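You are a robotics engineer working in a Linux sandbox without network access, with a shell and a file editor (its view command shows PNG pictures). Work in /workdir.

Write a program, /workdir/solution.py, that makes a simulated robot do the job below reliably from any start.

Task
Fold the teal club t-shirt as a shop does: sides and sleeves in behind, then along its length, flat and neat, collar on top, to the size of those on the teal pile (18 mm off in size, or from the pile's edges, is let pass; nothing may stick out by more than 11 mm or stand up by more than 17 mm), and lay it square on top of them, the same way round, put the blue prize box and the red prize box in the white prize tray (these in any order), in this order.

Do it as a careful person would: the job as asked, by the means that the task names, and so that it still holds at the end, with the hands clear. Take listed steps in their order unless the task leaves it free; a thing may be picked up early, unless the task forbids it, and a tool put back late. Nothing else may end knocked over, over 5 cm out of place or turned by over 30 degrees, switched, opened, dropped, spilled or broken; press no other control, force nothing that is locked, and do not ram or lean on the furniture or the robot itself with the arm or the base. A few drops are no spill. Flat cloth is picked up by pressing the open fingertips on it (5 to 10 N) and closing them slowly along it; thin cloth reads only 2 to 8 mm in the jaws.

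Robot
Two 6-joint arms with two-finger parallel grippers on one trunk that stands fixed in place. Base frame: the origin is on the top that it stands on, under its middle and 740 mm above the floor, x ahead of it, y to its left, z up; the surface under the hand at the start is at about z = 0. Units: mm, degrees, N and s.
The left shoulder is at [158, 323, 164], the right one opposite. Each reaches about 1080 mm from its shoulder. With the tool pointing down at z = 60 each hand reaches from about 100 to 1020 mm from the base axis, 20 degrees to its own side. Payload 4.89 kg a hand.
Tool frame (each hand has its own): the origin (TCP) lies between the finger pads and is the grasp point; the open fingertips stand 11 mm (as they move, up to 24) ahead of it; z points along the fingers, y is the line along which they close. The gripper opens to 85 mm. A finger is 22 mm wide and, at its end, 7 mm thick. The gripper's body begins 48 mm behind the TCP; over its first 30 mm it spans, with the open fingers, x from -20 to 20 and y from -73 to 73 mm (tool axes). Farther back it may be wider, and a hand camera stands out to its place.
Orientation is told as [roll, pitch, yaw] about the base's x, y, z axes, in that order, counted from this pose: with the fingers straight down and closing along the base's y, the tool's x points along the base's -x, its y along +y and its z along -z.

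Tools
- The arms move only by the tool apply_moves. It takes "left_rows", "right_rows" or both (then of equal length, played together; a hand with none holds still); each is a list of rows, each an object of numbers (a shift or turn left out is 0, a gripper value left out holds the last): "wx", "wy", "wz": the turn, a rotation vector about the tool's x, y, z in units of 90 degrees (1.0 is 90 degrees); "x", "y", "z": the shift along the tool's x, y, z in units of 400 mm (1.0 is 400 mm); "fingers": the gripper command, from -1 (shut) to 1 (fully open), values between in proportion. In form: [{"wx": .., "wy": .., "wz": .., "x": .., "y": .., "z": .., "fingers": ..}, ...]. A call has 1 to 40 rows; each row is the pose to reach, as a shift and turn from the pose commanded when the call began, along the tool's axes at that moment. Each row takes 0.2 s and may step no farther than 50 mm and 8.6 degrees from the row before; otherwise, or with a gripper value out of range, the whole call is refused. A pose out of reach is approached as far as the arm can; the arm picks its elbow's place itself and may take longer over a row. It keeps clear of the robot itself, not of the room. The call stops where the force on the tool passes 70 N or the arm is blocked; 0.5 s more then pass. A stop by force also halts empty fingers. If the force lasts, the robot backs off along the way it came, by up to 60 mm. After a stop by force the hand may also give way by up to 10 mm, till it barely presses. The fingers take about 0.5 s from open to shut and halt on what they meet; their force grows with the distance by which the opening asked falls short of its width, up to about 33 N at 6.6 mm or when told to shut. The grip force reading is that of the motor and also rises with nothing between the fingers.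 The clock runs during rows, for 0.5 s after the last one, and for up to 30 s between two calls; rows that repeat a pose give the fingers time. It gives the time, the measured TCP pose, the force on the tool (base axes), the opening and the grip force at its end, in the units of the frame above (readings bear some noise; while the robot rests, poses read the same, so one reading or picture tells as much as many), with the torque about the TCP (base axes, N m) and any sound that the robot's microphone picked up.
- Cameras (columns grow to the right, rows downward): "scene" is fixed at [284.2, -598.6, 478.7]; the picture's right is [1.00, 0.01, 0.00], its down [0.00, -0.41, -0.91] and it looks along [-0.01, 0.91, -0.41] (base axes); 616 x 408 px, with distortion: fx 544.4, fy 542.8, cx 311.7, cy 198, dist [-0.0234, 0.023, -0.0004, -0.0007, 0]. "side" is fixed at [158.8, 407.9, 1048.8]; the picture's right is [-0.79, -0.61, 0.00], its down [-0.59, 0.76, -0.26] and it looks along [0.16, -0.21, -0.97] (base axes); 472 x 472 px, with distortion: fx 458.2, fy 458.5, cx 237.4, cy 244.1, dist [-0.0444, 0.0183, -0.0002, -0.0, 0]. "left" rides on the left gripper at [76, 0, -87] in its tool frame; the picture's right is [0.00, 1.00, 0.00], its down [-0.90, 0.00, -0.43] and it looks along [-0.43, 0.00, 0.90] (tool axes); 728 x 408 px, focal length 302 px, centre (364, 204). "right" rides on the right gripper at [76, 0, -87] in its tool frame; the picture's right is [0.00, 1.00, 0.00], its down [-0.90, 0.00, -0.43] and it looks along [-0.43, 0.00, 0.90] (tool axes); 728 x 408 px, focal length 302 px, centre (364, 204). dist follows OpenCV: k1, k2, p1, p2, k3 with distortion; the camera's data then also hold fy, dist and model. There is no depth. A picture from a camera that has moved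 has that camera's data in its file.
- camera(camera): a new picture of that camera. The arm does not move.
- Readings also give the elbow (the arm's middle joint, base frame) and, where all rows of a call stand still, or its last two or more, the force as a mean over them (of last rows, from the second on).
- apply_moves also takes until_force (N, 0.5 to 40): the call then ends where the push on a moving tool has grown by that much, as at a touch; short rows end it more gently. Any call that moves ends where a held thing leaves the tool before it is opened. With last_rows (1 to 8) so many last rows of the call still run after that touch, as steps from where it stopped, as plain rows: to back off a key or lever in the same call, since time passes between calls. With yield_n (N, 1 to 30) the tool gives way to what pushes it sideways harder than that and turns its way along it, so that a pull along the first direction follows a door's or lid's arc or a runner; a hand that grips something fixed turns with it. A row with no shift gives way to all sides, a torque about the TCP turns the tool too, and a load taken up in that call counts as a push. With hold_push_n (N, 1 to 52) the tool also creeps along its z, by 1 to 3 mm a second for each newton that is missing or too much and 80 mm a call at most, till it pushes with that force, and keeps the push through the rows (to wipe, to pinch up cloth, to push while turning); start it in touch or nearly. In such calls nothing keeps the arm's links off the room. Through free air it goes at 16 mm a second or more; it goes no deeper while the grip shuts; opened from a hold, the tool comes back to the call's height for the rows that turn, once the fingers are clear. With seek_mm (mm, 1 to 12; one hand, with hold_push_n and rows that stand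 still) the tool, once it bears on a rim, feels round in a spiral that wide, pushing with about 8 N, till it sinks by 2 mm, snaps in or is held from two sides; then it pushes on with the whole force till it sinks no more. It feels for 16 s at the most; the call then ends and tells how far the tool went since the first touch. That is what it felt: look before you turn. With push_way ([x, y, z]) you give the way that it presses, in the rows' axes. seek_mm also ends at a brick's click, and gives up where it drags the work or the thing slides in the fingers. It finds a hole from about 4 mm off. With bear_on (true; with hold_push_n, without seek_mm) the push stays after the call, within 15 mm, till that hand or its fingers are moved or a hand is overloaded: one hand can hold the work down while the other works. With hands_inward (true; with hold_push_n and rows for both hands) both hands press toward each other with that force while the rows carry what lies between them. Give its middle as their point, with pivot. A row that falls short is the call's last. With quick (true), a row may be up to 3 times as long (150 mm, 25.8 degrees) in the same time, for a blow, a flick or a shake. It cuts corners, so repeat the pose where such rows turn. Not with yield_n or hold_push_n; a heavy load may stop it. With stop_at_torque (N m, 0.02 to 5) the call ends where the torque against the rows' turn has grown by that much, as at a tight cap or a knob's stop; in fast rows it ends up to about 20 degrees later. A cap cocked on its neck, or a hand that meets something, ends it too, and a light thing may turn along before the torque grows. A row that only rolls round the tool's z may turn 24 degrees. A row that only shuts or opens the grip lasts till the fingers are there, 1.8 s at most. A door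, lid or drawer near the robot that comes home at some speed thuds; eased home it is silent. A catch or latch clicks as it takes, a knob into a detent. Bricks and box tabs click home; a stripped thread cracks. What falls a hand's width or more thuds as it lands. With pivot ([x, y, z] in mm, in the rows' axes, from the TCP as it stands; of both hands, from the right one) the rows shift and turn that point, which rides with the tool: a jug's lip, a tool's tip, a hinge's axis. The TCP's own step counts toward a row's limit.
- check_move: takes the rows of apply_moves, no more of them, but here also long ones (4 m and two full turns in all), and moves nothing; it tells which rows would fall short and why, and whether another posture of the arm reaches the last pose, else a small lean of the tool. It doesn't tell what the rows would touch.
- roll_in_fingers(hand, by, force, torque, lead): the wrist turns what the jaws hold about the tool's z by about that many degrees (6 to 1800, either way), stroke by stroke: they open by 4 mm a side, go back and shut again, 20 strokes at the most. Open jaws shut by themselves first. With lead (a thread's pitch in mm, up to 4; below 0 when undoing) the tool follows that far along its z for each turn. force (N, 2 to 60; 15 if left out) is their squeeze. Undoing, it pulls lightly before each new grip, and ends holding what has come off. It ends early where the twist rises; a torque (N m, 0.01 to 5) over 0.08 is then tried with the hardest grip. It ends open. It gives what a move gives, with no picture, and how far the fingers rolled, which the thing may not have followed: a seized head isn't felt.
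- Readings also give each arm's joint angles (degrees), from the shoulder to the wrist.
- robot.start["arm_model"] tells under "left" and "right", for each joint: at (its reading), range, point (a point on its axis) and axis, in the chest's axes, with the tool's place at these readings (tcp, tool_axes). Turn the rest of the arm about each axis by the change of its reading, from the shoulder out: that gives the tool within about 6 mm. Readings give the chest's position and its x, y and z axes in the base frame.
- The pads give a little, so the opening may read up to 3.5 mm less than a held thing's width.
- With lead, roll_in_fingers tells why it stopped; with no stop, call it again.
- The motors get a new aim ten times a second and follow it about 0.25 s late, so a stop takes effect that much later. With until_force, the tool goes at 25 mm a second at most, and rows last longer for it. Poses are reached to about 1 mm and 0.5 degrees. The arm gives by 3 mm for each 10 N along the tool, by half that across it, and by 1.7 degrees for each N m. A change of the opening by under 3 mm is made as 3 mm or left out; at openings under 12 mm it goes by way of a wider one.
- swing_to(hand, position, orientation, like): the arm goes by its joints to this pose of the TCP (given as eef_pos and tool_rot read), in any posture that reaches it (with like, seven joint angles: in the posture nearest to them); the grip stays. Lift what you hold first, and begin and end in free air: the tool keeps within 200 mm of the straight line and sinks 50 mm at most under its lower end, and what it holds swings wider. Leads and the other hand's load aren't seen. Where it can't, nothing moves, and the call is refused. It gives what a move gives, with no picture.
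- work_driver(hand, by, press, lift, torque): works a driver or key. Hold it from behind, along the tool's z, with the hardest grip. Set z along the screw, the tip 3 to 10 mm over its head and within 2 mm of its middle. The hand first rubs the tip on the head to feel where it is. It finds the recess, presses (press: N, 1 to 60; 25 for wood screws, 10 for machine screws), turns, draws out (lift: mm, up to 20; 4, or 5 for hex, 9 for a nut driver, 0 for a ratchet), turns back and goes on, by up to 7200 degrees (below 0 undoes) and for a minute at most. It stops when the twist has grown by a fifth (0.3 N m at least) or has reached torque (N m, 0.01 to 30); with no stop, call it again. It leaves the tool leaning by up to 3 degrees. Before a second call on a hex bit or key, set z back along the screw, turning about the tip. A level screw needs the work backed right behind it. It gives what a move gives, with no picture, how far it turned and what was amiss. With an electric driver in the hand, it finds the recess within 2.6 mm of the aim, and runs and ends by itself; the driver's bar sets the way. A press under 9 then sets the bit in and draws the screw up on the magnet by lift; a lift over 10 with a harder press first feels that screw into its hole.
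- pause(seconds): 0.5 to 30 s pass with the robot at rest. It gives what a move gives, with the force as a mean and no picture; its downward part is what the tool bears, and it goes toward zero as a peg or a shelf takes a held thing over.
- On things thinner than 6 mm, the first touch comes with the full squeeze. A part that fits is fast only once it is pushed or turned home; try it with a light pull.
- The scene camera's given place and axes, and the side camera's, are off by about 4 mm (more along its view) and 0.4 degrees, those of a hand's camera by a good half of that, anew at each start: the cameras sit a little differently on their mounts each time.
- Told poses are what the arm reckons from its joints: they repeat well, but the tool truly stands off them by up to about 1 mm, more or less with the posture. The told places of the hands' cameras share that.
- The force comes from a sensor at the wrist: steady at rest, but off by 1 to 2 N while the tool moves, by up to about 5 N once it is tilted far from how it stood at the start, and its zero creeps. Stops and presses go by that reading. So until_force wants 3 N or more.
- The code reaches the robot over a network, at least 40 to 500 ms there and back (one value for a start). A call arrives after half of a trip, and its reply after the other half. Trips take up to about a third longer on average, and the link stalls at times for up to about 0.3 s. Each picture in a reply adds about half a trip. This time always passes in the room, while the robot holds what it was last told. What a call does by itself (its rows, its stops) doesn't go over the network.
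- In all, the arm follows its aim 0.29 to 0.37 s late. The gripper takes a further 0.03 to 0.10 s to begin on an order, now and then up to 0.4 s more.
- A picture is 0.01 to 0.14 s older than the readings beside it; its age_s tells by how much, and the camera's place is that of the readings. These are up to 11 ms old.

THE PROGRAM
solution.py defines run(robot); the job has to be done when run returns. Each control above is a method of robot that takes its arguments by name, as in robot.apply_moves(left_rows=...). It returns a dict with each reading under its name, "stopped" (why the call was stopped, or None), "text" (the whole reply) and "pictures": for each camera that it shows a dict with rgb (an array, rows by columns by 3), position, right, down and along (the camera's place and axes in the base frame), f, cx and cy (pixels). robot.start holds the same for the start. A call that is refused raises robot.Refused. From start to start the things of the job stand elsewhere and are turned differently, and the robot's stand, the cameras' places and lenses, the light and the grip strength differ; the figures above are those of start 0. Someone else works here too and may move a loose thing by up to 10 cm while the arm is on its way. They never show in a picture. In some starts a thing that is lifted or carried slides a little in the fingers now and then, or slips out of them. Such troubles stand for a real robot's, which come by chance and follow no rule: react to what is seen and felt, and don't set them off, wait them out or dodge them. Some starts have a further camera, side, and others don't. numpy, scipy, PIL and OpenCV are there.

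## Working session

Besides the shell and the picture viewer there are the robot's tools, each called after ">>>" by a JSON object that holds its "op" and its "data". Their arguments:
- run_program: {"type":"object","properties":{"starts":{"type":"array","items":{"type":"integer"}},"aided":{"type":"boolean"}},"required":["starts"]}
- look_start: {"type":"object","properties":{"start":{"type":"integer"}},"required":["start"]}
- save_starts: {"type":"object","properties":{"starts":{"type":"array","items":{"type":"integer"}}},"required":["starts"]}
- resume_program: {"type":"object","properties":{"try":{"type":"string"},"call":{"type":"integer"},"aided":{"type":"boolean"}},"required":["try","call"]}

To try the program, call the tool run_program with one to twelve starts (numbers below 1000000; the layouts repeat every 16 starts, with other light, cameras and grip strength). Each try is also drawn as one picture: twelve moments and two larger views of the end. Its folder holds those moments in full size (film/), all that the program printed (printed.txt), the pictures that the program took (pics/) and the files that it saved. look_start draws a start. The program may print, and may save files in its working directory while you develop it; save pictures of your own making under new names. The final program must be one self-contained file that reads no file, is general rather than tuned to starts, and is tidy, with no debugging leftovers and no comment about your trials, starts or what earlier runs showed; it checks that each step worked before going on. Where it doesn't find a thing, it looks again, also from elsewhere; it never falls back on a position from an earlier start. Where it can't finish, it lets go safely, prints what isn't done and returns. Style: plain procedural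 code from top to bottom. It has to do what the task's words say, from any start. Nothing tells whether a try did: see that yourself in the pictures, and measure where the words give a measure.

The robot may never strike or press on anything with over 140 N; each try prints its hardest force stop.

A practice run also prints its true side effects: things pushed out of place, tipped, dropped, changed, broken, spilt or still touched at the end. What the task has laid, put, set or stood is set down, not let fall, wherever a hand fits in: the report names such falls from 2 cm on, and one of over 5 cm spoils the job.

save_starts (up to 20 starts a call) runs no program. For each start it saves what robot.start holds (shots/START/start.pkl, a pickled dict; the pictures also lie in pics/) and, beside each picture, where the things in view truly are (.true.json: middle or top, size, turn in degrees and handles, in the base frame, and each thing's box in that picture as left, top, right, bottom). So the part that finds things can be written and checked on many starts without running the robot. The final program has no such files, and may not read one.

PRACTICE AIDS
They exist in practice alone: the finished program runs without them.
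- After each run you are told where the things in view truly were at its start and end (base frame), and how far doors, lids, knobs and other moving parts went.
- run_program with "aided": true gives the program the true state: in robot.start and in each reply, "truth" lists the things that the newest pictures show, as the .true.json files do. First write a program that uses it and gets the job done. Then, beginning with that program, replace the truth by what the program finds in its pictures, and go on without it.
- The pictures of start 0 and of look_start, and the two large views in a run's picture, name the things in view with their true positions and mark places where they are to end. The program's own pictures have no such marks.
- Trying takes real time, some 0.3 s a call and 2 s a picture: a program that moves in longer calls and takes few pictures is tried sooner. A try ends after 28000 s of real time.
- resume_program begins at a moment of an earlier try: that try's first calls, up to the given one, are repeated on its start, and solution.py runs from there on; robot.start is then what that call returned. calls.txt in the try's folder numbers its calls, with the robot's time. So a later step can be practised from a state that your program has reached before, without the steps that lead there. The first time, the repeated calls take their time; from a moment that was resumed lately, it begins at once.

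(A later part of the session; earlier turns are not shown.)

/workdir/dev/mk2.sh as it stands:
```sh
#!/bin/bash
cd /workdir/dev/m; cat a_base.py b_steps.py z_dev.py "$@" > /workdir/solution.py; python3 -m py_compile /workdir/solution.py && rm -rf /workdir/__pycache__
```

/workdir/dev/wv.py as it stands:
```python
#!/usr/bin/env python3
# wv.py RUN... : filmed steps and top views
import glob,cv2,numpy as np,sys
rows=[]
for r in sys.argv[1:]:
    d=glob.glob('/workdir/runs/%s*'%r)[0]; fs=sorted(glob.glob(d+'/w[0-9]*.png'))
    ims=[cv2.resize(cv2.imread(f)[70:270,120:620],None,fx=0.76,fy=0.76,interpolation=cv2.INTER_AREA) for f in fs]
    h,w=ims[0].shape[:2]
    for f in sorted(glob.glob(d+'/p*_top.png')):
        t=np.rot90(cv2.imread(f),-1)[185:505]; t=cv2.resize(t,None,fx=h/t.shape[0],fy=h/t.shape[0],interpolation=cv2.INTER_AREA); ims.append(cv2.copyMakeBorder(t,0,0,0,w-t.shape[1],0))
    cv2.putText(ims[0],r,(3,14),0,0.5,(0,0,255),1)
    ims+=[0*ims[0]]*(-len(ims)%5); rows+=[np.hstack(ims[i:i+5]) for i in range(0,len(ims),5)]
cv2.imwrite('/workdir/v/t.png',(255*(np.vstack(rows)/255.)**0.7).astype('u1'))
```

>>> {"op": "resume_program", "data": {"try": "022_start144", "call": 72, "aided": true}}

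```text
start 144: the program crashed; ended at 184 s after 24 calls; force stops 0; side effects: club tee is still touched; picture: runs/028_start144/film.png
truly, at the start (base frame, mm): teal club t-shirt middle [449.0, 625.0, 2.0], its own corners (two of the hem, then the upper outer ends) [[189.0, 443.0, 2.0], [189.0, 807.0, 3.0], [576.0, 900.0, 3.0], [576.0, 350.0, 3.0]], the middle of its top edge [673.0, 625.0, 2.0], 100% lying open; blue prize box middle [432.0, 4.0, 20.0], turned -105.0 degrees; prize tray top [310.0, 220.0, 4.0], turned -90.0 degrees; red prize box middle [351.0, 26.0, 20.0], turned -105.0 degrees; prize board middle [391.0, 15.0, 4.0], turned -105.0 degrees; white prize tray middle [310.0, 220.0, 18.0], turned -90.0 degrees
truly, at the end (base frame, mm): teal club t-shirt middle [520.0, 632.0, 14.0], its own corners (two of the hem, then the upper outer ends) [[547.0, 630.0, 72.0], [548.0, 634.0, 70.0], [559.0, 592.0, 12.0], [566.0, 684.0, 13.0]], the middle of its top edge [656.0, 626.0, 2.0], 29% lying open; blue prize box middle [432.0, 4.0, 20.0], turned -105.0 degrees; prize tray top [310.0, 220.0, 4.0], turned -90.0 degrees; red prize box middle [351.0, 26.0, 20.0], turned -105.0 degrees; white prize tray middle [310.0, 220.0, 18.0], turned -90.0 degrees; prize board middle [391.0, 15.0, 4.0], turned -105.0 degrees; folded club t-shirt middle [84.0, 201.0, 31.0], turned -93.0 degrees; folded club t-shirt middle [93.0, 201.0, 10.0], turned -96.0 degrees
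Traceback (most recent call last):
  File "solution.py", line 778, in run
    gather(15, ((40, 55, 20), (100, 110, 40), (200, 120, 50), (300, 100, 50), (420, 35, 40)))
    ~~~~~~^^^^^^^^^^^^^^^^^^^^^^^^^^^^^^^^^^^^^^^^^^^^^^^^^^^^^^^^^^^^^^^^^^^^^^^^^^^^^^^^^^^
  File "solution.py", line 758, in gather
    move(LEFT, [tip_at(world(f, a, np.interp(a, (0, 450), (low, high))), z, f[2], -t*unit(f[2]))], step=35); film()
    ~~~~^^^^^^^^^^^^^^^^^^^^^^^^^^^^^^^^^^^^^^^^^^^^^^^^^^^^^^^^^^^^^^^^^^^^^^^^^^^^^^^^^^^^^^^^^^^^^^^^^^^
  File "solution.py", line 144, in move
    raise RuntimeError('a move ended early: %s' % (state['reading']['stopped'] or 'out of reach'))
RuntimeError: a move ended early: stopped in row 4 (left hand): the arm was blocked (hand on something outside); the commanded pose is now the measured one
```

>>> {"op": "resume_program", "data": {"try": "022_start150", "call": 88, "aided": true}}

```text
start 150: the program crashed; ended at 213 s after 16 calls; force stops 0; side effects: club tee is still touched; picture: runs/029_start150/film.png
truly, at the start (base frame, mm): teal club t-shirt middle [460.0, 657.0, 2.0], its own corners (two of the hem, then the upper outer ends) [[204.0, 470.0, 2.0], [197.0, 834.0, 3.0], [582.0, 934.0, 3.0], [592.0, 385.0, 3.0]], the middle of its top edge [684.0, 661.0, 2.0], 100% lying open; blue prize box middle [418.0, 44.0, 20.0], turned -91.0 degrees; prize tray top [310.0, 220.0, 4.0], turned -90.0 degrees; red prize box middle [334.0, 45.0, 20.0], turned -91.0 degrees; prize board middle [376.0, 44.0, 4.0], turned -91.0 degrees; white prize tray middle [310.0, 220.0, 18.0], turned -90.0 degrees; folded club t-shirt middle [85.0, 202.0, 31.0], turned -90.0 degrees
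truly, at the end (base frame, mm): teal club t-shirt middle [525.0, 660.0, 16.0], its own corners (two of the hem, then the upper outer ends) [[542.0, 656.0, 78.0], [549.0, 661.0, 88.0], [572.0, 614.0, 5.0], [580.0, 703.0, 19.0]], the middle of its top edge [663.0, 665.0, 2.0], 29% lying open; blue prize box middle [418.0, 44.0, 20.0], turned -91.0 degrees; prize tray top [310.0, 220.0, 4.0], turned -90.0 degrees; red prize box middle [334.0, 45.0, 20.0], turned -91.0 degrees; white prize tray middle [310.0, 220.0, 18.0], turned -90.0 degrees; prize board middle [376.0, 44.0, 4.0], turned -91.0 degrees; folded club t-shirt middle [85.0, 202.0, 31.0], turned -90.0 degrees; folded club t-shirt middle [94.0, 205.0, 10.0], turned -93.0 degrees
Traceback (most recent call last):
  File "solution.py", line 779, in run
    if k == 29: gather(15, ((40, 55, 20), (100, 110, 40), (200, 120, 50), (300, 100, 50), (420, 35, 40)))
                ~~~~~~^^^^^^^^^^^^^^^^^^^^^^^^^^^^^^^^^^^^^^^^^^^^^^^^^^^^^^^^^^^^^^^^^^^^^^^^^^^^^^^^^^^
  File "solution.py", line 758, in gather
    move(LEFT, [tip_at(world(f, a, np.interp(a, (0, 450), (low, high))), z, f[2], -t*unit(f[2]))], step=35); film()
    ~~~~^^^^^^^^^^^^^^^^^^^^^^^^^^^^^^^^^^^^^^^^^^^^^^^^^^^^^^^^^^^^^^^^^^^^^^^^^^^^^^^^^^^^^^^^^^^^^^^^^^^
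  File "solution.py", line 144, in move
    raise RuntimeError('a move ended early: %s' % (state['reading']['stopped'] or 'out of reach'))
RuntimeError: a move ended early: stopped in row 4 (left hand): the arm was blocked (hand on something outside); the commanded pose is now the measured one
```

```bash
cd /workdir; grep -h "^15:\|^PACKET\|^SCOOP\|^W \|lay_on" runs/02[89]*/log.txt | cut -c1-210;  python3 dev/wv.py 028 029; cp v/t.png v/u.png; N=e1 python3 dev/endv.py 028 029
```

```text
15:98/-97 60:101/-99 120:105/-102 180:108/-103 240:111/-102 300:111/-103 360:112/-103 420:111/-105 450:109/-107 a 1..492
W (24.0, [[191.0, 607.0, 17.0], [192.0, 654.0, 18.0], [562.0, 592.0, 12.0], [567.0, 684.0, 16.0]])
15:103/-95 60:105/-98 120:108/-101 180:111/-103 240:112/-102 300:112/-103 360:112/-103 420:111/-105 450:109/-106 a -1..491
W (24.0, [[193.0, 610.0, 17.0], [195.0, 662.0, 17.0], [562.0, 592.0, 12.0], [568.0, 684.0, 16.0]])
W (23.0, [[193.0, 632.0, 16.0], [196.0, 637.0, 15.0], [558.0, 592.0, 12.0], [564.0, 684.0, 15.0]])
W (69.0, [[222.0, 628.0, 63.0], [225.0, 633.0, 62.0], [558.0, 592.0, 12.0], [564.0, 684.0, 15.0]])
W (126.0, [[286.0, 631.0, 120.0], [287.0, 635.0, 118.0], [558.0, 592.0, 12.0], [564.0, 684.0, 15.0]])
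W (133.0, [[388.0, 630.0, 128.0], [389.0, 635.0, 126.0], [558.0, 592.0, 12.0], [564.0, 684.0, 15.0]])
W (114.0, [[488.0, 630.0, 109.0], [489.0, 635.0, 107.0], [558.0, 592.0, 12.0], [565.0, 684.0, 15.0]])
15:97/-94 60:99/-97 120:101/-100 180:101/-103 240:101/-104 300:101/-106 360:99/-111 420:97/-117 450:99/-119 a -2..485
W (30.0, [[204.0, 652.0, 13.0], [202.0, 657.0, 25.0], [572.0, 614.0, 5.0], [580.0, 703.0, 20.0]])
W (75.0, [[232.0, 648.0, 61.0], [235.0, 653.0, 73.0], [572.0, 614.0, 5.0], [580.0, 703.0, 20.0]])
W (132.0, [[295.0, 651.0, 119.0], [301.0, 656.0, 129.0], [572.0, 614.0, 5.0], [580.0, 703.0, 20.0]])
W (140.0, [[397.0, 654.0, 128.0], [405.0, 660.0, 137.0], [572.0, 614.0, 5.0], [580.0, 703.0, 20.0]])
W (121.0, [[497.0, 656.0, 108.0], [505.0, 661.0, 118.0], [572.0, 614.0, 5.0], [580.0, 703.0, 20.0]])Traceback (most recent call last):
  File "/workdir/dev/endv.py", line 25, in <module>
    C=int(os.environ.get('C',2)); rows+=[0*rows[0]]*(-len(rows)%C)
                                           ~~~~^^^
IndexError: list index out of range
```

View /workdir/v/u.png

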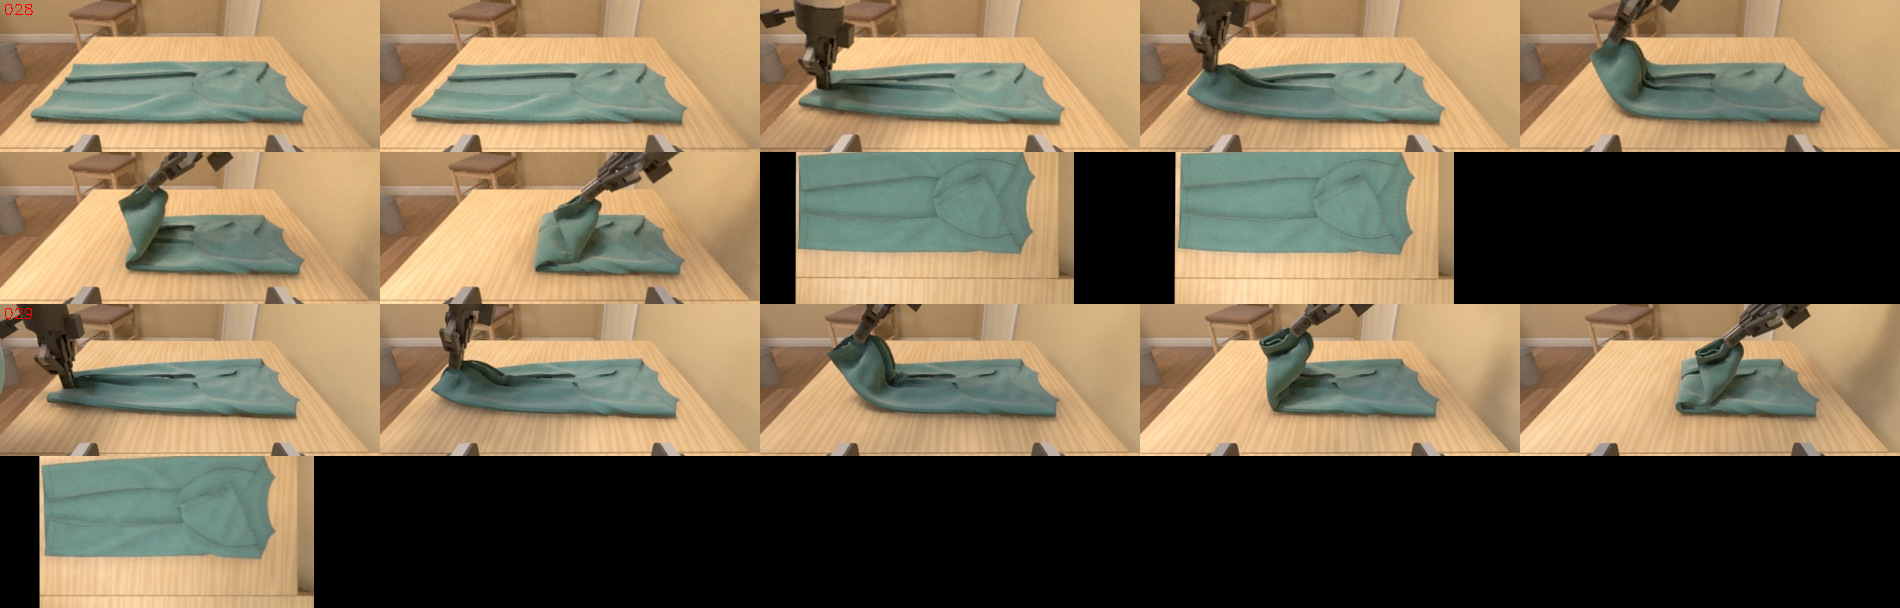

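View /workdir/v/t.png

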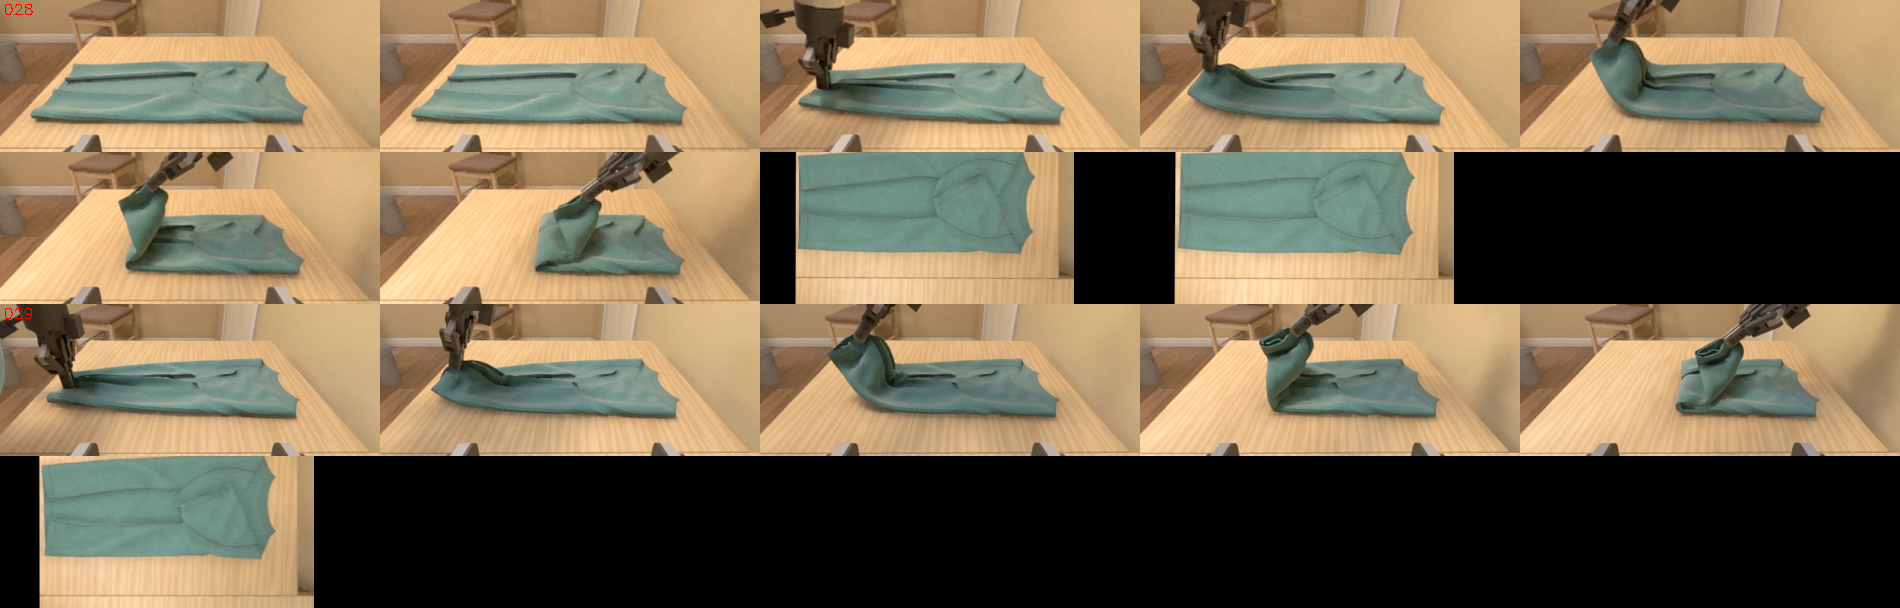

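```bash
cd /workdir/dev/m; sed -i 's/k == 28/k == 30/; s/k == 29/k == 31/; s/((40, 55, 20), (100, 110, 40), (200, 120, 50), (300, 100, 50), (420, 35, 40))/((40, 55, 20), (100, 110, 40), (200, 120, 45), (300, 100, 32), (415, 35, 20))/' r1.py; tail -9 r1.py; bash ../mk2.sh r1.py
```

```text
    state['outline'], _ = overview(state['shirt']); f = state['frame']; shape = local(state['outline'], f); log(profile(state['outline'], f))
    watch(); k = runno()
    if k == 30:
        film(); pats([world(f, a, edge_at(shape, a, 1)-9) for a in range(25, 440, 45)], f[2]+90)
        state['outline'], _ = overview(state['shirt']); log(profile(state['outline'], f)); film()
        gather(15, ((40, 55, 20), (100, 110, 40), (200, 120, 45), (300, 100, 32), (415, 35, 20)))
    if k == 31: gather(15, ((40, 55, 20), (100, 110, 40), (200, 120, 45), (300, 100, 32), (415, 35, 20)))
    unwatch(); rest_of_job(pile)
def after_lay(ways, pile): pass
```

>>> {"op": "resume_program", "data": {"try": "022_start144", "call": 72, "aided": true}}

```text
start 144: the program ran to its end; ended at 259 s after 60 calls; force stops 0; side effects: none; picture: runs/030_start144/film.png
truly, at the start (base frame, mm): teal club t-shirt middle [449.0, 625.0, 2.0], its own corners (two of the hem, then the upper outer ends) [[189.0, 443.0, 2.0], [189.0, 807.0, 3.0], [576.0, 900.0, 3.0], [576.0, 350.0, 3.0]], the middle of its top edge [673.0, 625.0, 2.0], 100% lying open; blue prize box middle [432.0, 4.0, 20.0], turned -105.0 degrees; prize tray top [310.0, 220.0, 4.0], turned -90.0 degrees; red prize box middle [351.0, 26.0, 20.0], turned -105.0 degrees; prize board middle [391.0, 15.0, 4.0], turned -105.0 degrees; white prize tray middle [310.0, 220.0, 18.0], turned -90.0 degrees
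truly, at the end (base frame, mm): teal club t-shirt middle [82.0, 199.0, 53.0], its own corners (two of the hem, then the upper outer ends) [[203.0, 245.0, 48.0], [187.0, 133.0, 49.0], [119.0, 229.0, 61.0], [111.0, 146.0, 52.0]], the middle of its top edge [206.0, 182.0, 42.0], 29% lying open; blue prize box middle [432.0, 4.0, 20.0], turned -105.0 degrees; prize tray top [310.0, 220.0, 4.0], turned -90.0 degrees; red prize box middle [351.0, 26.0, 20.0], turned -105.0 degrees; white prize tray middle [310.0, 220.0, 18.0], turned -90.0 degrees; folded club t-shirt middle [84.0, 201.0, 31.0], turned -93.0 degrees; prize board middle [391.0, 15.0, 4.0], turned -105.0 degrees; folded club t-shirt middle [93.0, 201.0, 10.0], turned -96.0 degrees
```

>>> {"op": "resume_program", "data": {"try": "022_start150", "call": 88, "aided": true}}

```text
start 150: the program ran to its end; ended at 297 s after 53 calls; force stops 0; side effects: none; picture: runs/031_start150/film.png
truly, at the start (base frame, mm): teal club t-shirt middle [460.0, 657.0, 2.0], its own corners (two of the hem, then the upper outer ends) [[204.0, 470.0, 2.0], [197.0, 834.0, 3.0], [582.0, 934.0, 3.0], [592.0, 385.0, 3.0]], the middle of its top edge [684.0, 661.0, 2.0], 100% lying open; blue prize box middle [418.0, 44.0, 20.0], turned -91.0 degrees; prize tray top [310.0, 220.0, 4.0], turned -90.0 degrees; red prize box middle [334.0, 45.0, 20.0], turned -91.0 degrees; prize board middle [376.0, 44.0, 4.0], turned -91.0 degrees; white prize tray middle [310.0, 220.0, 18.0], turned -90.0 degrees; folded club t-shirt middle [85.0, 202.0, 31.0], turned -90.0 degrees
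truly, at the end (base frame, mm): teal club t-shirt middle [75.0, 192.0, 53.0], its own corners (two of the hem, then the upper outer ends) [[196.0, 264.0, 49.0], [185.0, 106.0, 49.0], [115.0, 232.0, 53.0], [115.0, 148.0, 55.0]], the middle of its top edge [200.0, 172.0, 43.0], 29% lying open; blue prize box middle [418.0, 44.0, 20.0], turned -91.0 degrees; prize tray top [310.0, 220.0, 4.0], turned -90.0 degrees; red prize box middle [334.0, 45.0, 20.0], turned -91.0 degrees; white prize tray middle [310.0, 220.0, 18.0], turned -90.0 degrees; prize board middle [376.0, 44.0, 4.0], turned -91.0 degrees; folded club t-shirt middle [85.0, 202.0, 31.0], turned -90.0 degrees; folded club t-shirt middle [94.0, 205.0, 10.0], turned -93.0 degrees
```

```bash
cd /workdir; grep -h "^15:\|^PACKET\|^SCOOP\|lay_on" runs/03[01]*/log.txt | cut -c1-210;  python3 dev/wv.py 030 031; cp v/t.png v/u.png; N=e1 python3 dev/endv.py 030 031; python3 -c "
import cv2,numpy as np
a,b=cv2.imread('v/u.png'),cv2.imread('v/t.png'); cv2.imwrite('v/t.png',np.vstack([a,cv2.copyMakeBorder(b,0,0,0,a.shape[1]-b.shape[1],0)]))"
```

```text
15:98/-97 60:101/-99 120:105/-102 180:108/-103 240:111/-102 300:111/-103 360:112/-103 420:111/-105 450:109/-107 a 1..492
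15:103/-95 60:104/-98 120:108/-101 180:110/-103 240:112/-102 300:112/-103 360:112/-103 420:111/-105 450:109/-106 a -2..492
PACKET [443.06576754 634.89001888  -1.39726492] 223.8815741404494 211.51262017998445
PACKET [580.13475818 309.36107046 126.8571686 ] 235.58096400466363 212.07059162004003
SCOOP True [8.1 8.5]
PIC p05_lay_on_pile [44] {'centre': [536.0, 288.0, 203.0], 'top_z': 319.0, 'own_corners': [[566.0, 330.0, 80.0], [495.0, 268.0, 87.0], [574.0, 301.0, 173.0], [496.0, 254.0, 172.0]]}
PIC p06_lay_on_pile [46] {'centre': [317.0, 187.0, 214.0], 'top_z': 331.0, 'own_corners': [[305.0, 239.0, 92.0], [307.0, 145.0, 96.0], [328.0, 223.0, 184.0], [317.0, 135.0, 181.0]]}
PIC p07_lay_on_pile [47] {'centre': [319.0, 187.0, 214.0], 'top_z': 331.0, 'own_corners': [[311.0, 239.0, 92.0], [313.0, 145.0, 96.0], [331.0, 223.0, 184.0], [320.0, 135.0, 181.0]]}
PIC p08_lay_on_pile [49] {'centre': [83.0, 199.0, 53.0], 'top_z': 87.0, 'own_corners': [[202.0, 245.0, 49.0], [187.0, 133.0, 49.0], [118.0, 229.0, 61.0], [110.0, 146.0, 52.0]]}
15:97/-94 60:99/-97 120:101/-100 180:101/-103 240:101/-104 300:101/-106 360:99/-111 420:97/-117 450:99/-119 a -2..485
PACKET [460.22642848 663.53824807  -0.83386206] 220.70818338626324 208.0807334285168
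PACKET [528.90206094 297.68411581 110.6379338 ] 230.44219208388859 209.5968910576373
SCOOP True [8. 8.]
PIC p04_lay_on_pile [37] {'centre': [477.0, 288.0, 202.0], 'top_z': 318.0, 'own_corners': [[540.0, 319.0, 83.0], [409.0, 289.0, 82.0], [523.0, 284.0, 167.0], [436.0, 275.0, 160.0]]}
PIC p05_lay_on_pile [39] {'centre': [309.0, 196.0, 213.0], 'top_z': 331.0, 'own_corners': [[301.0, 271.0, 91.0], [290.0, 132.0, 91.0], [326.0, 237.0, 178.0], [309.0, 154.0, 169.0]]}
PIC p06_lay_on_pile [40] {'centre': [315.0, 196.0, 213.0], 'top_z': 331.0, 'own_corners': [[318.0, 270.0, 91.0], [309.0, 132.0, 90.0], [335.0, 237.0, 179.0], [320.0, 154.0, 170.0]]}
PIC p07_lay_on_pile [42] {'centre': [76.0, 192.0, 53.0], 'top_z': 84.0, 'own_corners': [[196.0, 264.0, 49.0], [184.0, 106.0, 49.0], [115.0, 232.0, 52.0], [114.0, 148.0, 55.0]]}
030_start144 top 79.0 centre [-2. -2.] 53.0 corners [(-116, -100, 66), (100, -122, 45), (114, 105, 38), (-99, 99, 75)] own [(117, 50, 48), (106, -63, 49), (33, 30, 61), (30, -54, 52), (123, -13, 42)]
031_start150 top 76.0 centre [-10. -10.] 53.0 corners [(-126, -98, 72), (93, -132, 44), (105, 94, 53), (-107, 94, 66)] own [(111, 62, 49), (100, -96, 49), (30, 30, 53), (30, -54, 55), (115, -30, 43)]
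```

View /workdir/v/t.png

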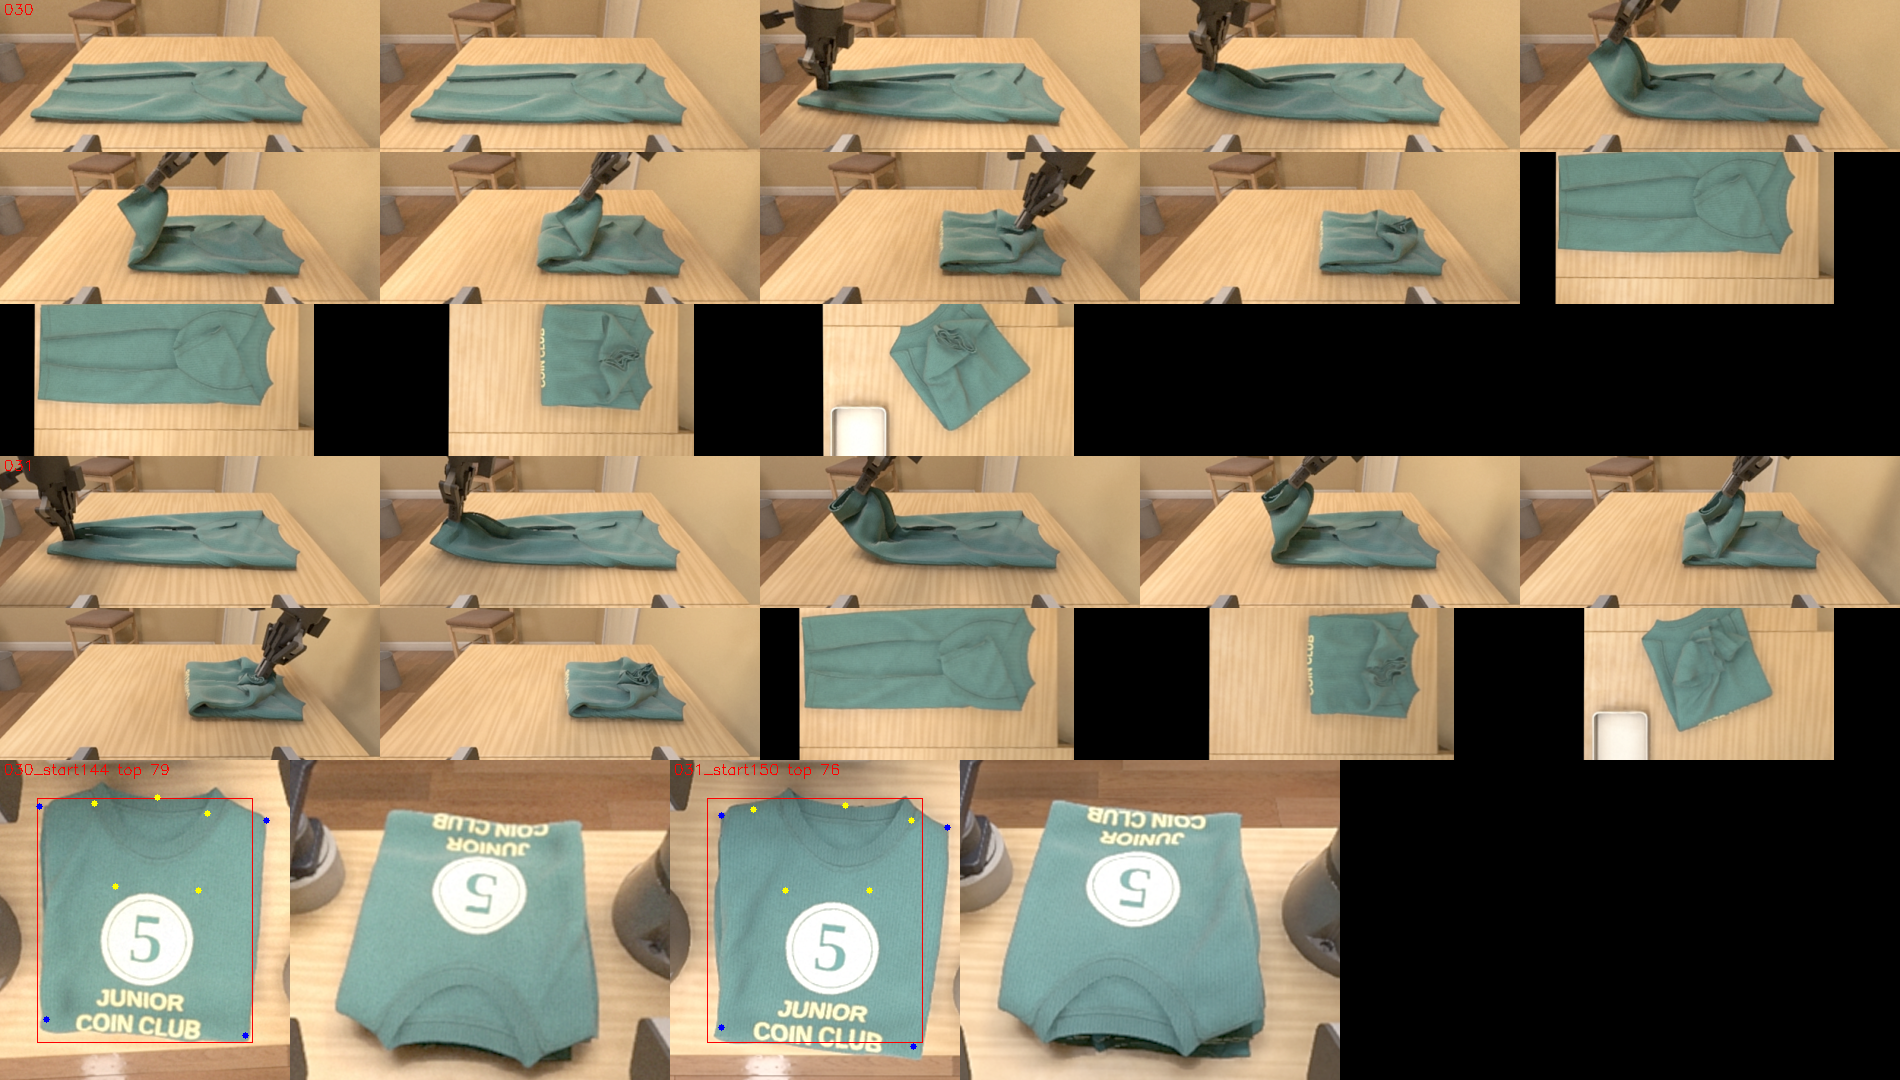

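```bash
cd /workdir; ls; ls dev dev/m; wc -l dev/m/*.py; cat dev/mk2.sh; ls runs | tail -30
```

```text
dev
pics
runs
shots
solution.py
start0
v
dev:
act.py
act2.py
act3.py
act4.py
act5.py
caps.py
e1.py
e10.py
e11.py
e12.py
e2.py
e3.py
e4.py
e5.py
e6.py
e7.py
e8.py
e9.py
endv.py
film.py
g1.py
g2.py
g2b.py
g2c.py
g3.py
grips.py
h1.py
hang.py
kin.py
lay.py
lay2.py
lay3.py
lib.py
m
m1.py
m2.py
mk.sh
mk2.sh
mock.py
ov.py
p1.py
p2.py
p3.py
p4.py
p5.py
p6.py
p7.py
p8.py
pin.py
st.py
t1.py
t2.py
t3.py
t4.py
t5.py
tile.py
tops.py
vis.py
wv.py

dev/m:
a_base.py
b_steps.py
b_steps_020.txt
r1.py
x1.py
x2.py
x3.py
z_dev.py
  311 dev/m/a_base.py
  362 dev/m/b_steps.py
   50 dev/m/r1.py
   40 dev/m/x1.py
   42 dev/m/x2.py
   54 dev/m/x3.py
   58 dev/m/z_dev.py
  917 total
#!/bin/bash
cd /workdir/dev/m; cat a_base.py b_steps.py z_dev.py "$@" > /workdir/solution.py; python3 -m py_compile /workdir/solution.py && rm -rf /workdir/__pycache__
020_start7
021_start128
021_start130
021_start131
021_start133
021_start135
021_start138
021_start139
021_start140
022_start144
022_start145
022_start146
022_start147
022_start148
022_start149
022_start150
022_start151
022_start152
022_start153
022_start154
022_start155
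023_start144
024_start150
025_start150
026_start150
027_start144
028_start144
029_start150
030_start144
031_start150
```

```bash
cd /workdir; cat dev/m/a_base.py
```

```text
"""Fold the teal T-shirt, lay it on the pile, then put both prize boxes in the tray.

A pose is [x, y, z, yaw, lean x, lean y]; the lean is the angle by which the fingers point
off the vertical, as a vector on the table. A frame is [x, y, angle]; in it, a runs ahead
(toward the collar) and b to the left. Units are mm, degrees and N.
"""
import cv2
import numpy as np
from scipy.optimize import least_squares
from scipy.spatial import cKDTree
from scipy.spatial.transform import Rotation

LEFT, RIGHT, BOTH = ('left',), ('right',), ('left', 'right')
DOWN = np.diag([-1.0, 1.0, -1.0])
OPEN = 85
TIP = 24                      # the nearly shut fingertips stand this far ahead of the TCP
CAMERA = np.array([76.0, 0.0, -87.0])
LEFT_BASE = np.array([60.0, 420.0])
FINGER = np.array([[0, 408], [0, 400], [60, 325], [150, 305], [215, 255], [228, 241],
                   [258, 241], [265, 275], [238, 375], [275, 408]])
GRIPPER_IN_VIEW = [FINGER, FINGER * [-1, 1] + [720, 0],
                   np.array([[270, 408], [280, 376], [440, 376], [450, 408]])]

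state = {}


# ---------------------------------------------------------------- geometry

def unit(degrees):
    return np.array([np.cos(np.radians(degrees)), np.sin(np.radians(degrees))])


def perp(u):
    return np.array([-u[1], u[0]])


def angle(u):
    return np.degrees(np.arctan2(u[1], u[0]))


def wrap(degrees, near, period=180):
    return near + (degrees - near + period / 2) % period - period / 2


def local(points, frame):
    return (points - frame[:2]) @ np.array([unit(frame[2]), unit(frame[2] + 90)]).T


def world(frame, a, b):
    return frame[:2] + a * unit(frame[2]) + b * unit(frame[2] + 90)


def at(xy, z, yaw=0, lean=(0, 0)):
    return np.array([xy[0], xy[1], z, yaw, lean[0], lean[1]], float)


def axes(q):
    turn = Rotation.from_rotvec([q[5], -q[4], 0], degrees=True) * Rotation.from_euler('z', q[3], degrees=True)
    return turn.as_matrix() @ DOWN


def tip_at(xy, z, yaw=0, lean=(0, 0)):
    """The pose that puts the fingertips, not the TCP, at this place."""
    q = at(xy, z, yaw, lean)
    q[:3] -= TIP * axes(q)[:, 2]
    return q


def shifted(q, xy=(0, 0), z=0):
    return q + [xy[0], xy[1], z, 0, 0, 0]


def arc(start, end, height, count=12):
    return [shifted(start + (end - start) * (1 - np.cos(t)) / 2, z=height * np.sin(t))
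            for t in np.linspace(0, np.pi, count + 1)[1:]]


# ---------------------------------------------------------------- moving

def pose(hands):
    """The measured poses, one row a hand, with the yaw unwrapped by the joint angles."""
    poses = []
    for hand in hands:
        reading = state['reading']
        position, joints = reading[hand + '_eef_pos'], reading[hand + '_joint angles']
        tool = Rotation.from_euler('xyz', reading[hand + '_tool_rot'], degrees=True).as_matrix() @ DOWN
        tilt = np.degrees(np.arccos(np.clip(-tool[2, 2], -1, 1)))
        q = at(position, position[2], 0, tilt * unit(angle(tool[:, 2])))
        wrist = (joints[6] - joints[0]) * (1 if hand == 'left' else -1)
        q[3] = wrap(-angle((axes(q).T @ tool)[:, 0]), wrist, 360)
        poses.append(q)
    return np.array(poses)


def opening(hands):
    return np.array([state['reading'][hand + '_width'] for hand in hands])


def rows_for(hands, path):
    """Turns a list of (poses, opening) into the rows of one call."""
    rows = {}
    for i, (hand, start) in enumerate(zip(hands, pose(hands))):
        tool = axes(start)
        rows[hand + '_rows'] = []
        for poses, width in path:
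            q = np.reshape(poses, (-1, 6))[i]
            shift = tool.T @ (q[:3] - start[:3]) / 400
            turn = Rotation.from_matrix(tool.T @ axes(q)).as_rotvec(degrees=True) / 90
            row = dict(zip(('x', 'y', 'z', 'wx', 'wy', 'wz'), map(float, (*shift, *turn))))
            if width is not None:
                row['fingers'] = float(np.clip(2 * width / OPEN - 1, -1, 1))
            rows[hand + '_rows'].append(row)
    return rows


def send(hands, path, **options):
    state['reading'] = state['robot'].apply_moves(**rows_for(hands, path), **options)
    return state['reading']['stopped']


def try_move(hands, ways, width=None, step=48, turn=8.2, rest=0, **options):
    """Moves through the way poses; tells whether the hands arrived."""
    path, last = [], pose(hands)
    for way in ways:
        way = np.reshape(way, (-1, 6))
        count = int(np.ceil(max(np.linalg.norm((way - last)[:, :3], axis=1).max() / step,
                                np.linalg.norm((way - last)[:, 3:], axis=1).max() / turn, 1)))
        path += [last + (way - last) * i / count for i in range(1, count + 1)]
        last = way
    path += [last] * rest
    while path:
        start = pose(hands)
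        count = next((i for i, q in enumerate(path[:40]) if np.abs(q - start)[:, 3].max() > 150), 40)
        part, path = path[:max(count, 1)], path[max(count, 1):]
        if send(hands, [(q, width) for q in part], **options):
            return False
        if np.linalg.norm(pose(hands) - part[-1], axis=1).max() > 15:
            return False
    return True


def move(hands, ways, width=None, **options):
    if not try_move(hands, ways, width, **options):
        raise RuntimeError('a move ended early: %s' % (state['reading']['stopped'] or 'out of reach'))


def reachable(hands, ways):
    reply = state['robot'].check_move(**rows_for(hands, [(q, None) for q in ways]))
    return 'every row is in reach' in reply['text']


def clear_of_base(ways):
    """Whether the left hand reaches these poses with some room to spare near its own base."""
    return reachable(LEFT, [shifted(q, 6 * unit(angle(LEFT_BASE - q[:2]))) for q in ways])


def let_go(hands, width, wipe, rise):
    """Opens the jaws a little, wipes off what they held and rises."""
    here = pose(hands)
    send(hands, [(here, width)] * 3)
    move(hands, [shifted(here, wipe, rise), shifted(here, wipe, rise + 60)], width, step=25)


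# ---------------------------------------------------------------- seeing

def take_picture(hands):
    """A new picture, with the camera's place corrected by the known error of its mount."""
    picture = state['robot'].camera(camera=hands[0])['pictures'][hands[0]]
    right, down = state['mount'][hands[0]]
    return dict(picture, position=picture['position'] + right * picture['right'] + down * picture['down'])


def calibrate(hands, first, second):
    """Corrects a camera's mount by where it saw one thing in two (picture, xy) views from opposite sides."""
    across = [np.array([picture['right'][:2], picture['down'][:2]]).T for picture, _ in (first, second)]
    error = np.linalg.solve(across[0] - across[1], second[1] - first[1])
    if np.linalg.norm(error) < 12:
        state['mount'][hands[0]] = state['mount'][hands[0]] + error


def project(picture, xy, z):
    ray = np.concatenate([xy, np.full(xy.shape[:-1] + (1,), z)], axis=-1) - picture['position']
    depth = np.maximum(ray @ picture['along'], 1e-3)
    return np.stack([picture['f'] * (ray @ picture['right']) / depth + picture['cx'],
                     picture['f'] * (ray @ picture['down']) / depth + picture['cy']], axis=-1)


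def square_grid(half):
    return np.dstack(np.meshgrid(*[np.arange(-half, half + 1.0)] * 2))


def colour_mask(picture, colour, centre, z, half, gaps):
    """Where the colour is seen on the plane at height z, 1 mm a cell, and what is seen at all."""
    pixels = project(picture, square_grid(half) + centre, z).clip(-9, 9999).astype('f4')
    free = np.zeros(picture['rgb'].shape[:2], 'u1')
    free[2:-2, 2:-2] = 1
    for part in GRIPPER_IN_VIEW:
        cv2.fillPoly(free, [part], 0)
    seen = cv2.remap(cv2.erode(free, np.ones((7, 7), 'u1')), pixels, None, cv2.INTER_NEAREST)
    rgb = picture['rgb'].astype('f4') + 4
    r, g, b = rgb.reshape(-1, 3).T
    woody = (r > 1.1 * g) & (g > 1.25 * b) & (g > 40)
    wood = np.median(rgb.reshape(-1, 3)[woody if woody.any() else slice(None)], axis=0)
    plan = cv2.GaussianBlur(cv2.remap(rgb, pixels, None, cv2.INTER_LINEAR, borderValue=(1, 1, 1)), (0, 0), 1.2)
    r, g, b = np.log(plan / wood).transpose(2, 0, 1)
    mask = {'teal': plan[..., 1] > plan[..., 0] + 2,
            'white': (b - g > 0.18) & (np.abs(g - r - 0.17) < 0.15) & (g > -1.0),
            'red': (r - g + 0.6 * (b - g) > 0.22) & (b - g > -0.05) & (r - g > -0.03),
            'blue': (b - g > 0.48) & (b - r > 0.75)}[colour].astype('u1') * seen
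    mask = cv2.morphologyEx(mask, cv2.MORPH_CLOSE, cv2.getStructuringElement(cv2.MORPH_ELLIPSE, (gaps, gaps)))
    return cv2.morphologyEx(mask, cv2.MORPH_OPEN, np.ones((3, 3), 'u1')), seen


def middle(points):
    moments = cv2.moments(points.astype('f4'))
    return np.array([moments['m10'], moments['m01']]) / moments['m00']


def cloth_near(picture, centre, z, gaps=1, half=450):
    """The outline of the piece of teal cloth nearest to centre and the share of it that is a true edge."""
    mask, seen = colour_mask(picture, 'teal', centre, z, half, gaps)
    pieces = cv2.findContours(mask, cv2.RETR_EXTERNAL, cv2.CHAIN_APPROX_NONE)[0]
    pieces = [piece for piece in pieces if cv2.contourArea(piece) > 15000]
    if not pieces:
        return None, 0
    cells = max(pieces, key=lambda piece: cv2.pointPolygonTest(piece, (half, half), True))[:, 0]
    inside = cv2.erode(seen, np.ones((9, 9), 'u1'), borderValue=0)
    return cells - half + np.asarray(centre, float), inside[cells[:, 1], cells[:, 0]].mean()


def block(picture, colour, centre, z, size, reach):
    """The rectangle of this colour and size that fits best within reach of centre: its frame,
    how well it fits where it is seen, and the share of it that is seen."""
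    half = int(np.hypot(*size) / 2) + 12
    mask, seen = colour_mask(picture, colour, centre, z, reach + half, 13)
    votes = ((2.0 * mask - 1) * seen).astype('f4')

    def match(yaw):
        outside = (np.abs(local(square_grid(half), np.array([0, 0, yaw]))) - np.divide(size, 2)).max(2)
        template = (np.clip(-outside / 3, -1, 1) * (np.abs(outside) < 12)).astype('f4')
        _, score, _, (x, y) = cv2.minMaxLoc(cv2.matchTemplate(votes, template, cv2.TM_CCORR))
        visible = (np.abs(template) * seen[y:y + 2 * half + 1, x:x + 2 * half + 1]).sum()
        return score, (np.array([*(centre + [x - reach, y - reach]), yaw]),
                       score / max(visible, 1), visible / np.abs(template).sum())

    rough = max(range(0, 180, 6), key=lambda yaw: match(yaw)[0])
    return max((match(yaw) for yaw in range(rough - 4, rough + 5)), key=lambda found: found[0])[1]


def normals(points):
    along = np.roll(points, -5, 0) - np.roll(points, 5, 0)
    return along[:, ::-1] * [-1, 1] / (np.linalg.norm(along, axis=1, keepdims=True) + 1e-9)


def fit_line(points):
    centre = points.mean(0)
    way = np.linalg.svd(points - centre, full_matrices=False)[2][0]
    return centre, way * np.sign(way @ (points[-1] - points[0]))


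def hem_corner(points, frame, side):
    """The shirt's lower corner on one side and the way from there up its seam."""
    a, b = local(points, frame).T
    index = np.argmax(side * b - 0.6 * a - 1e3 * (a > 150))
    lines = [fit_line(points[(index + way * np.arange(8, 55)) % len(points)]) for way in (1, -1)]
    on_seam, way = max(lines, key=lambda line: line[1] @ unit(frame[2]))
    return on_seam + way * (way @ (points[index] - on_seam)), way


def cuff_edge(points, frame, side):
    """The lower end of a cuff, the way from there up the cuff, and the cuff's length."""
    shape = local(points, frame)
    outward = normals(shape) @ unit(side * 120)
    cuff = points[(outward > 0.85) & (side * shape[:, 1] > (side * shape[:, 1]).max() - 80) & (shape[:, 0] > 200)]
    if len(cuff) < 40:
        raise RuntimeError('a cuff cannot be made out')
    across = cuff @ unit(frame[2] + side * 120)
    cuff = cuff[np.abs(across - np.percentile(across, 70)) < 14]
    centre, way = fit_line(cuff[np.argsort(cuff @ unit(frame[2]))])
    low, high = np.percentile((cuff - centre) @ way, [1, 99]) + [-4, 4]
    return centre + low * way, way, high - low


def edge_at(shape, a, side):
    """How far to the left (side 1) or right (side -1) an outline in its frame reaches at a."""
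    return side * (side * shape[np.abs(shape[:, 0] - a) < 4, 1]).max()


def track(points, frame, shape, kept):
    """Moves the frame so that the kept part of its former shape lies on the new outline."""
    normal, shape, tree = normals(shape)[kept][::3], shape[kept][::3], cKDTree(points)
    for reach in (40, 20, 10, 6, 4):
        distance, i = tree.query([world(frame, a, b) for a, b in shape])
        near = distance < reach
        frame = least_squares(lambda f: ((local(points[i[near]], f) - shape[near]) * normal[near]).sum(1),
                              frame, loss='soft_l1').x
    return frame


def packet_frame(points, heading):
    """Of a folded shirt: the frame at the middle of its fold, its length and its width."""
    frame = np.r_[middle(points), heading]
    for _ in range(3):
        a, b = local(points, frame).T
        start = np.percentile(a, 5)
        flank = (a > start + 25) & (a < start + 185)
        left, right = [np.polyfit(a[flank & (s * b > 60)], b[flank & (s * b > 60)], 1) for s in (1, -1)]
        fold = np.median(a[(a < start + 25) & (np.abs(b) < 85)])
        slope, offset = (left + right) / 2
        frame = np.r_[world(frame, fold, offset + slope * fold), frame[2] + np.degrees(np.arctan(slope))]
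    return frame, a.max() - fold, np.polyval(left - right, fold + 110)
```

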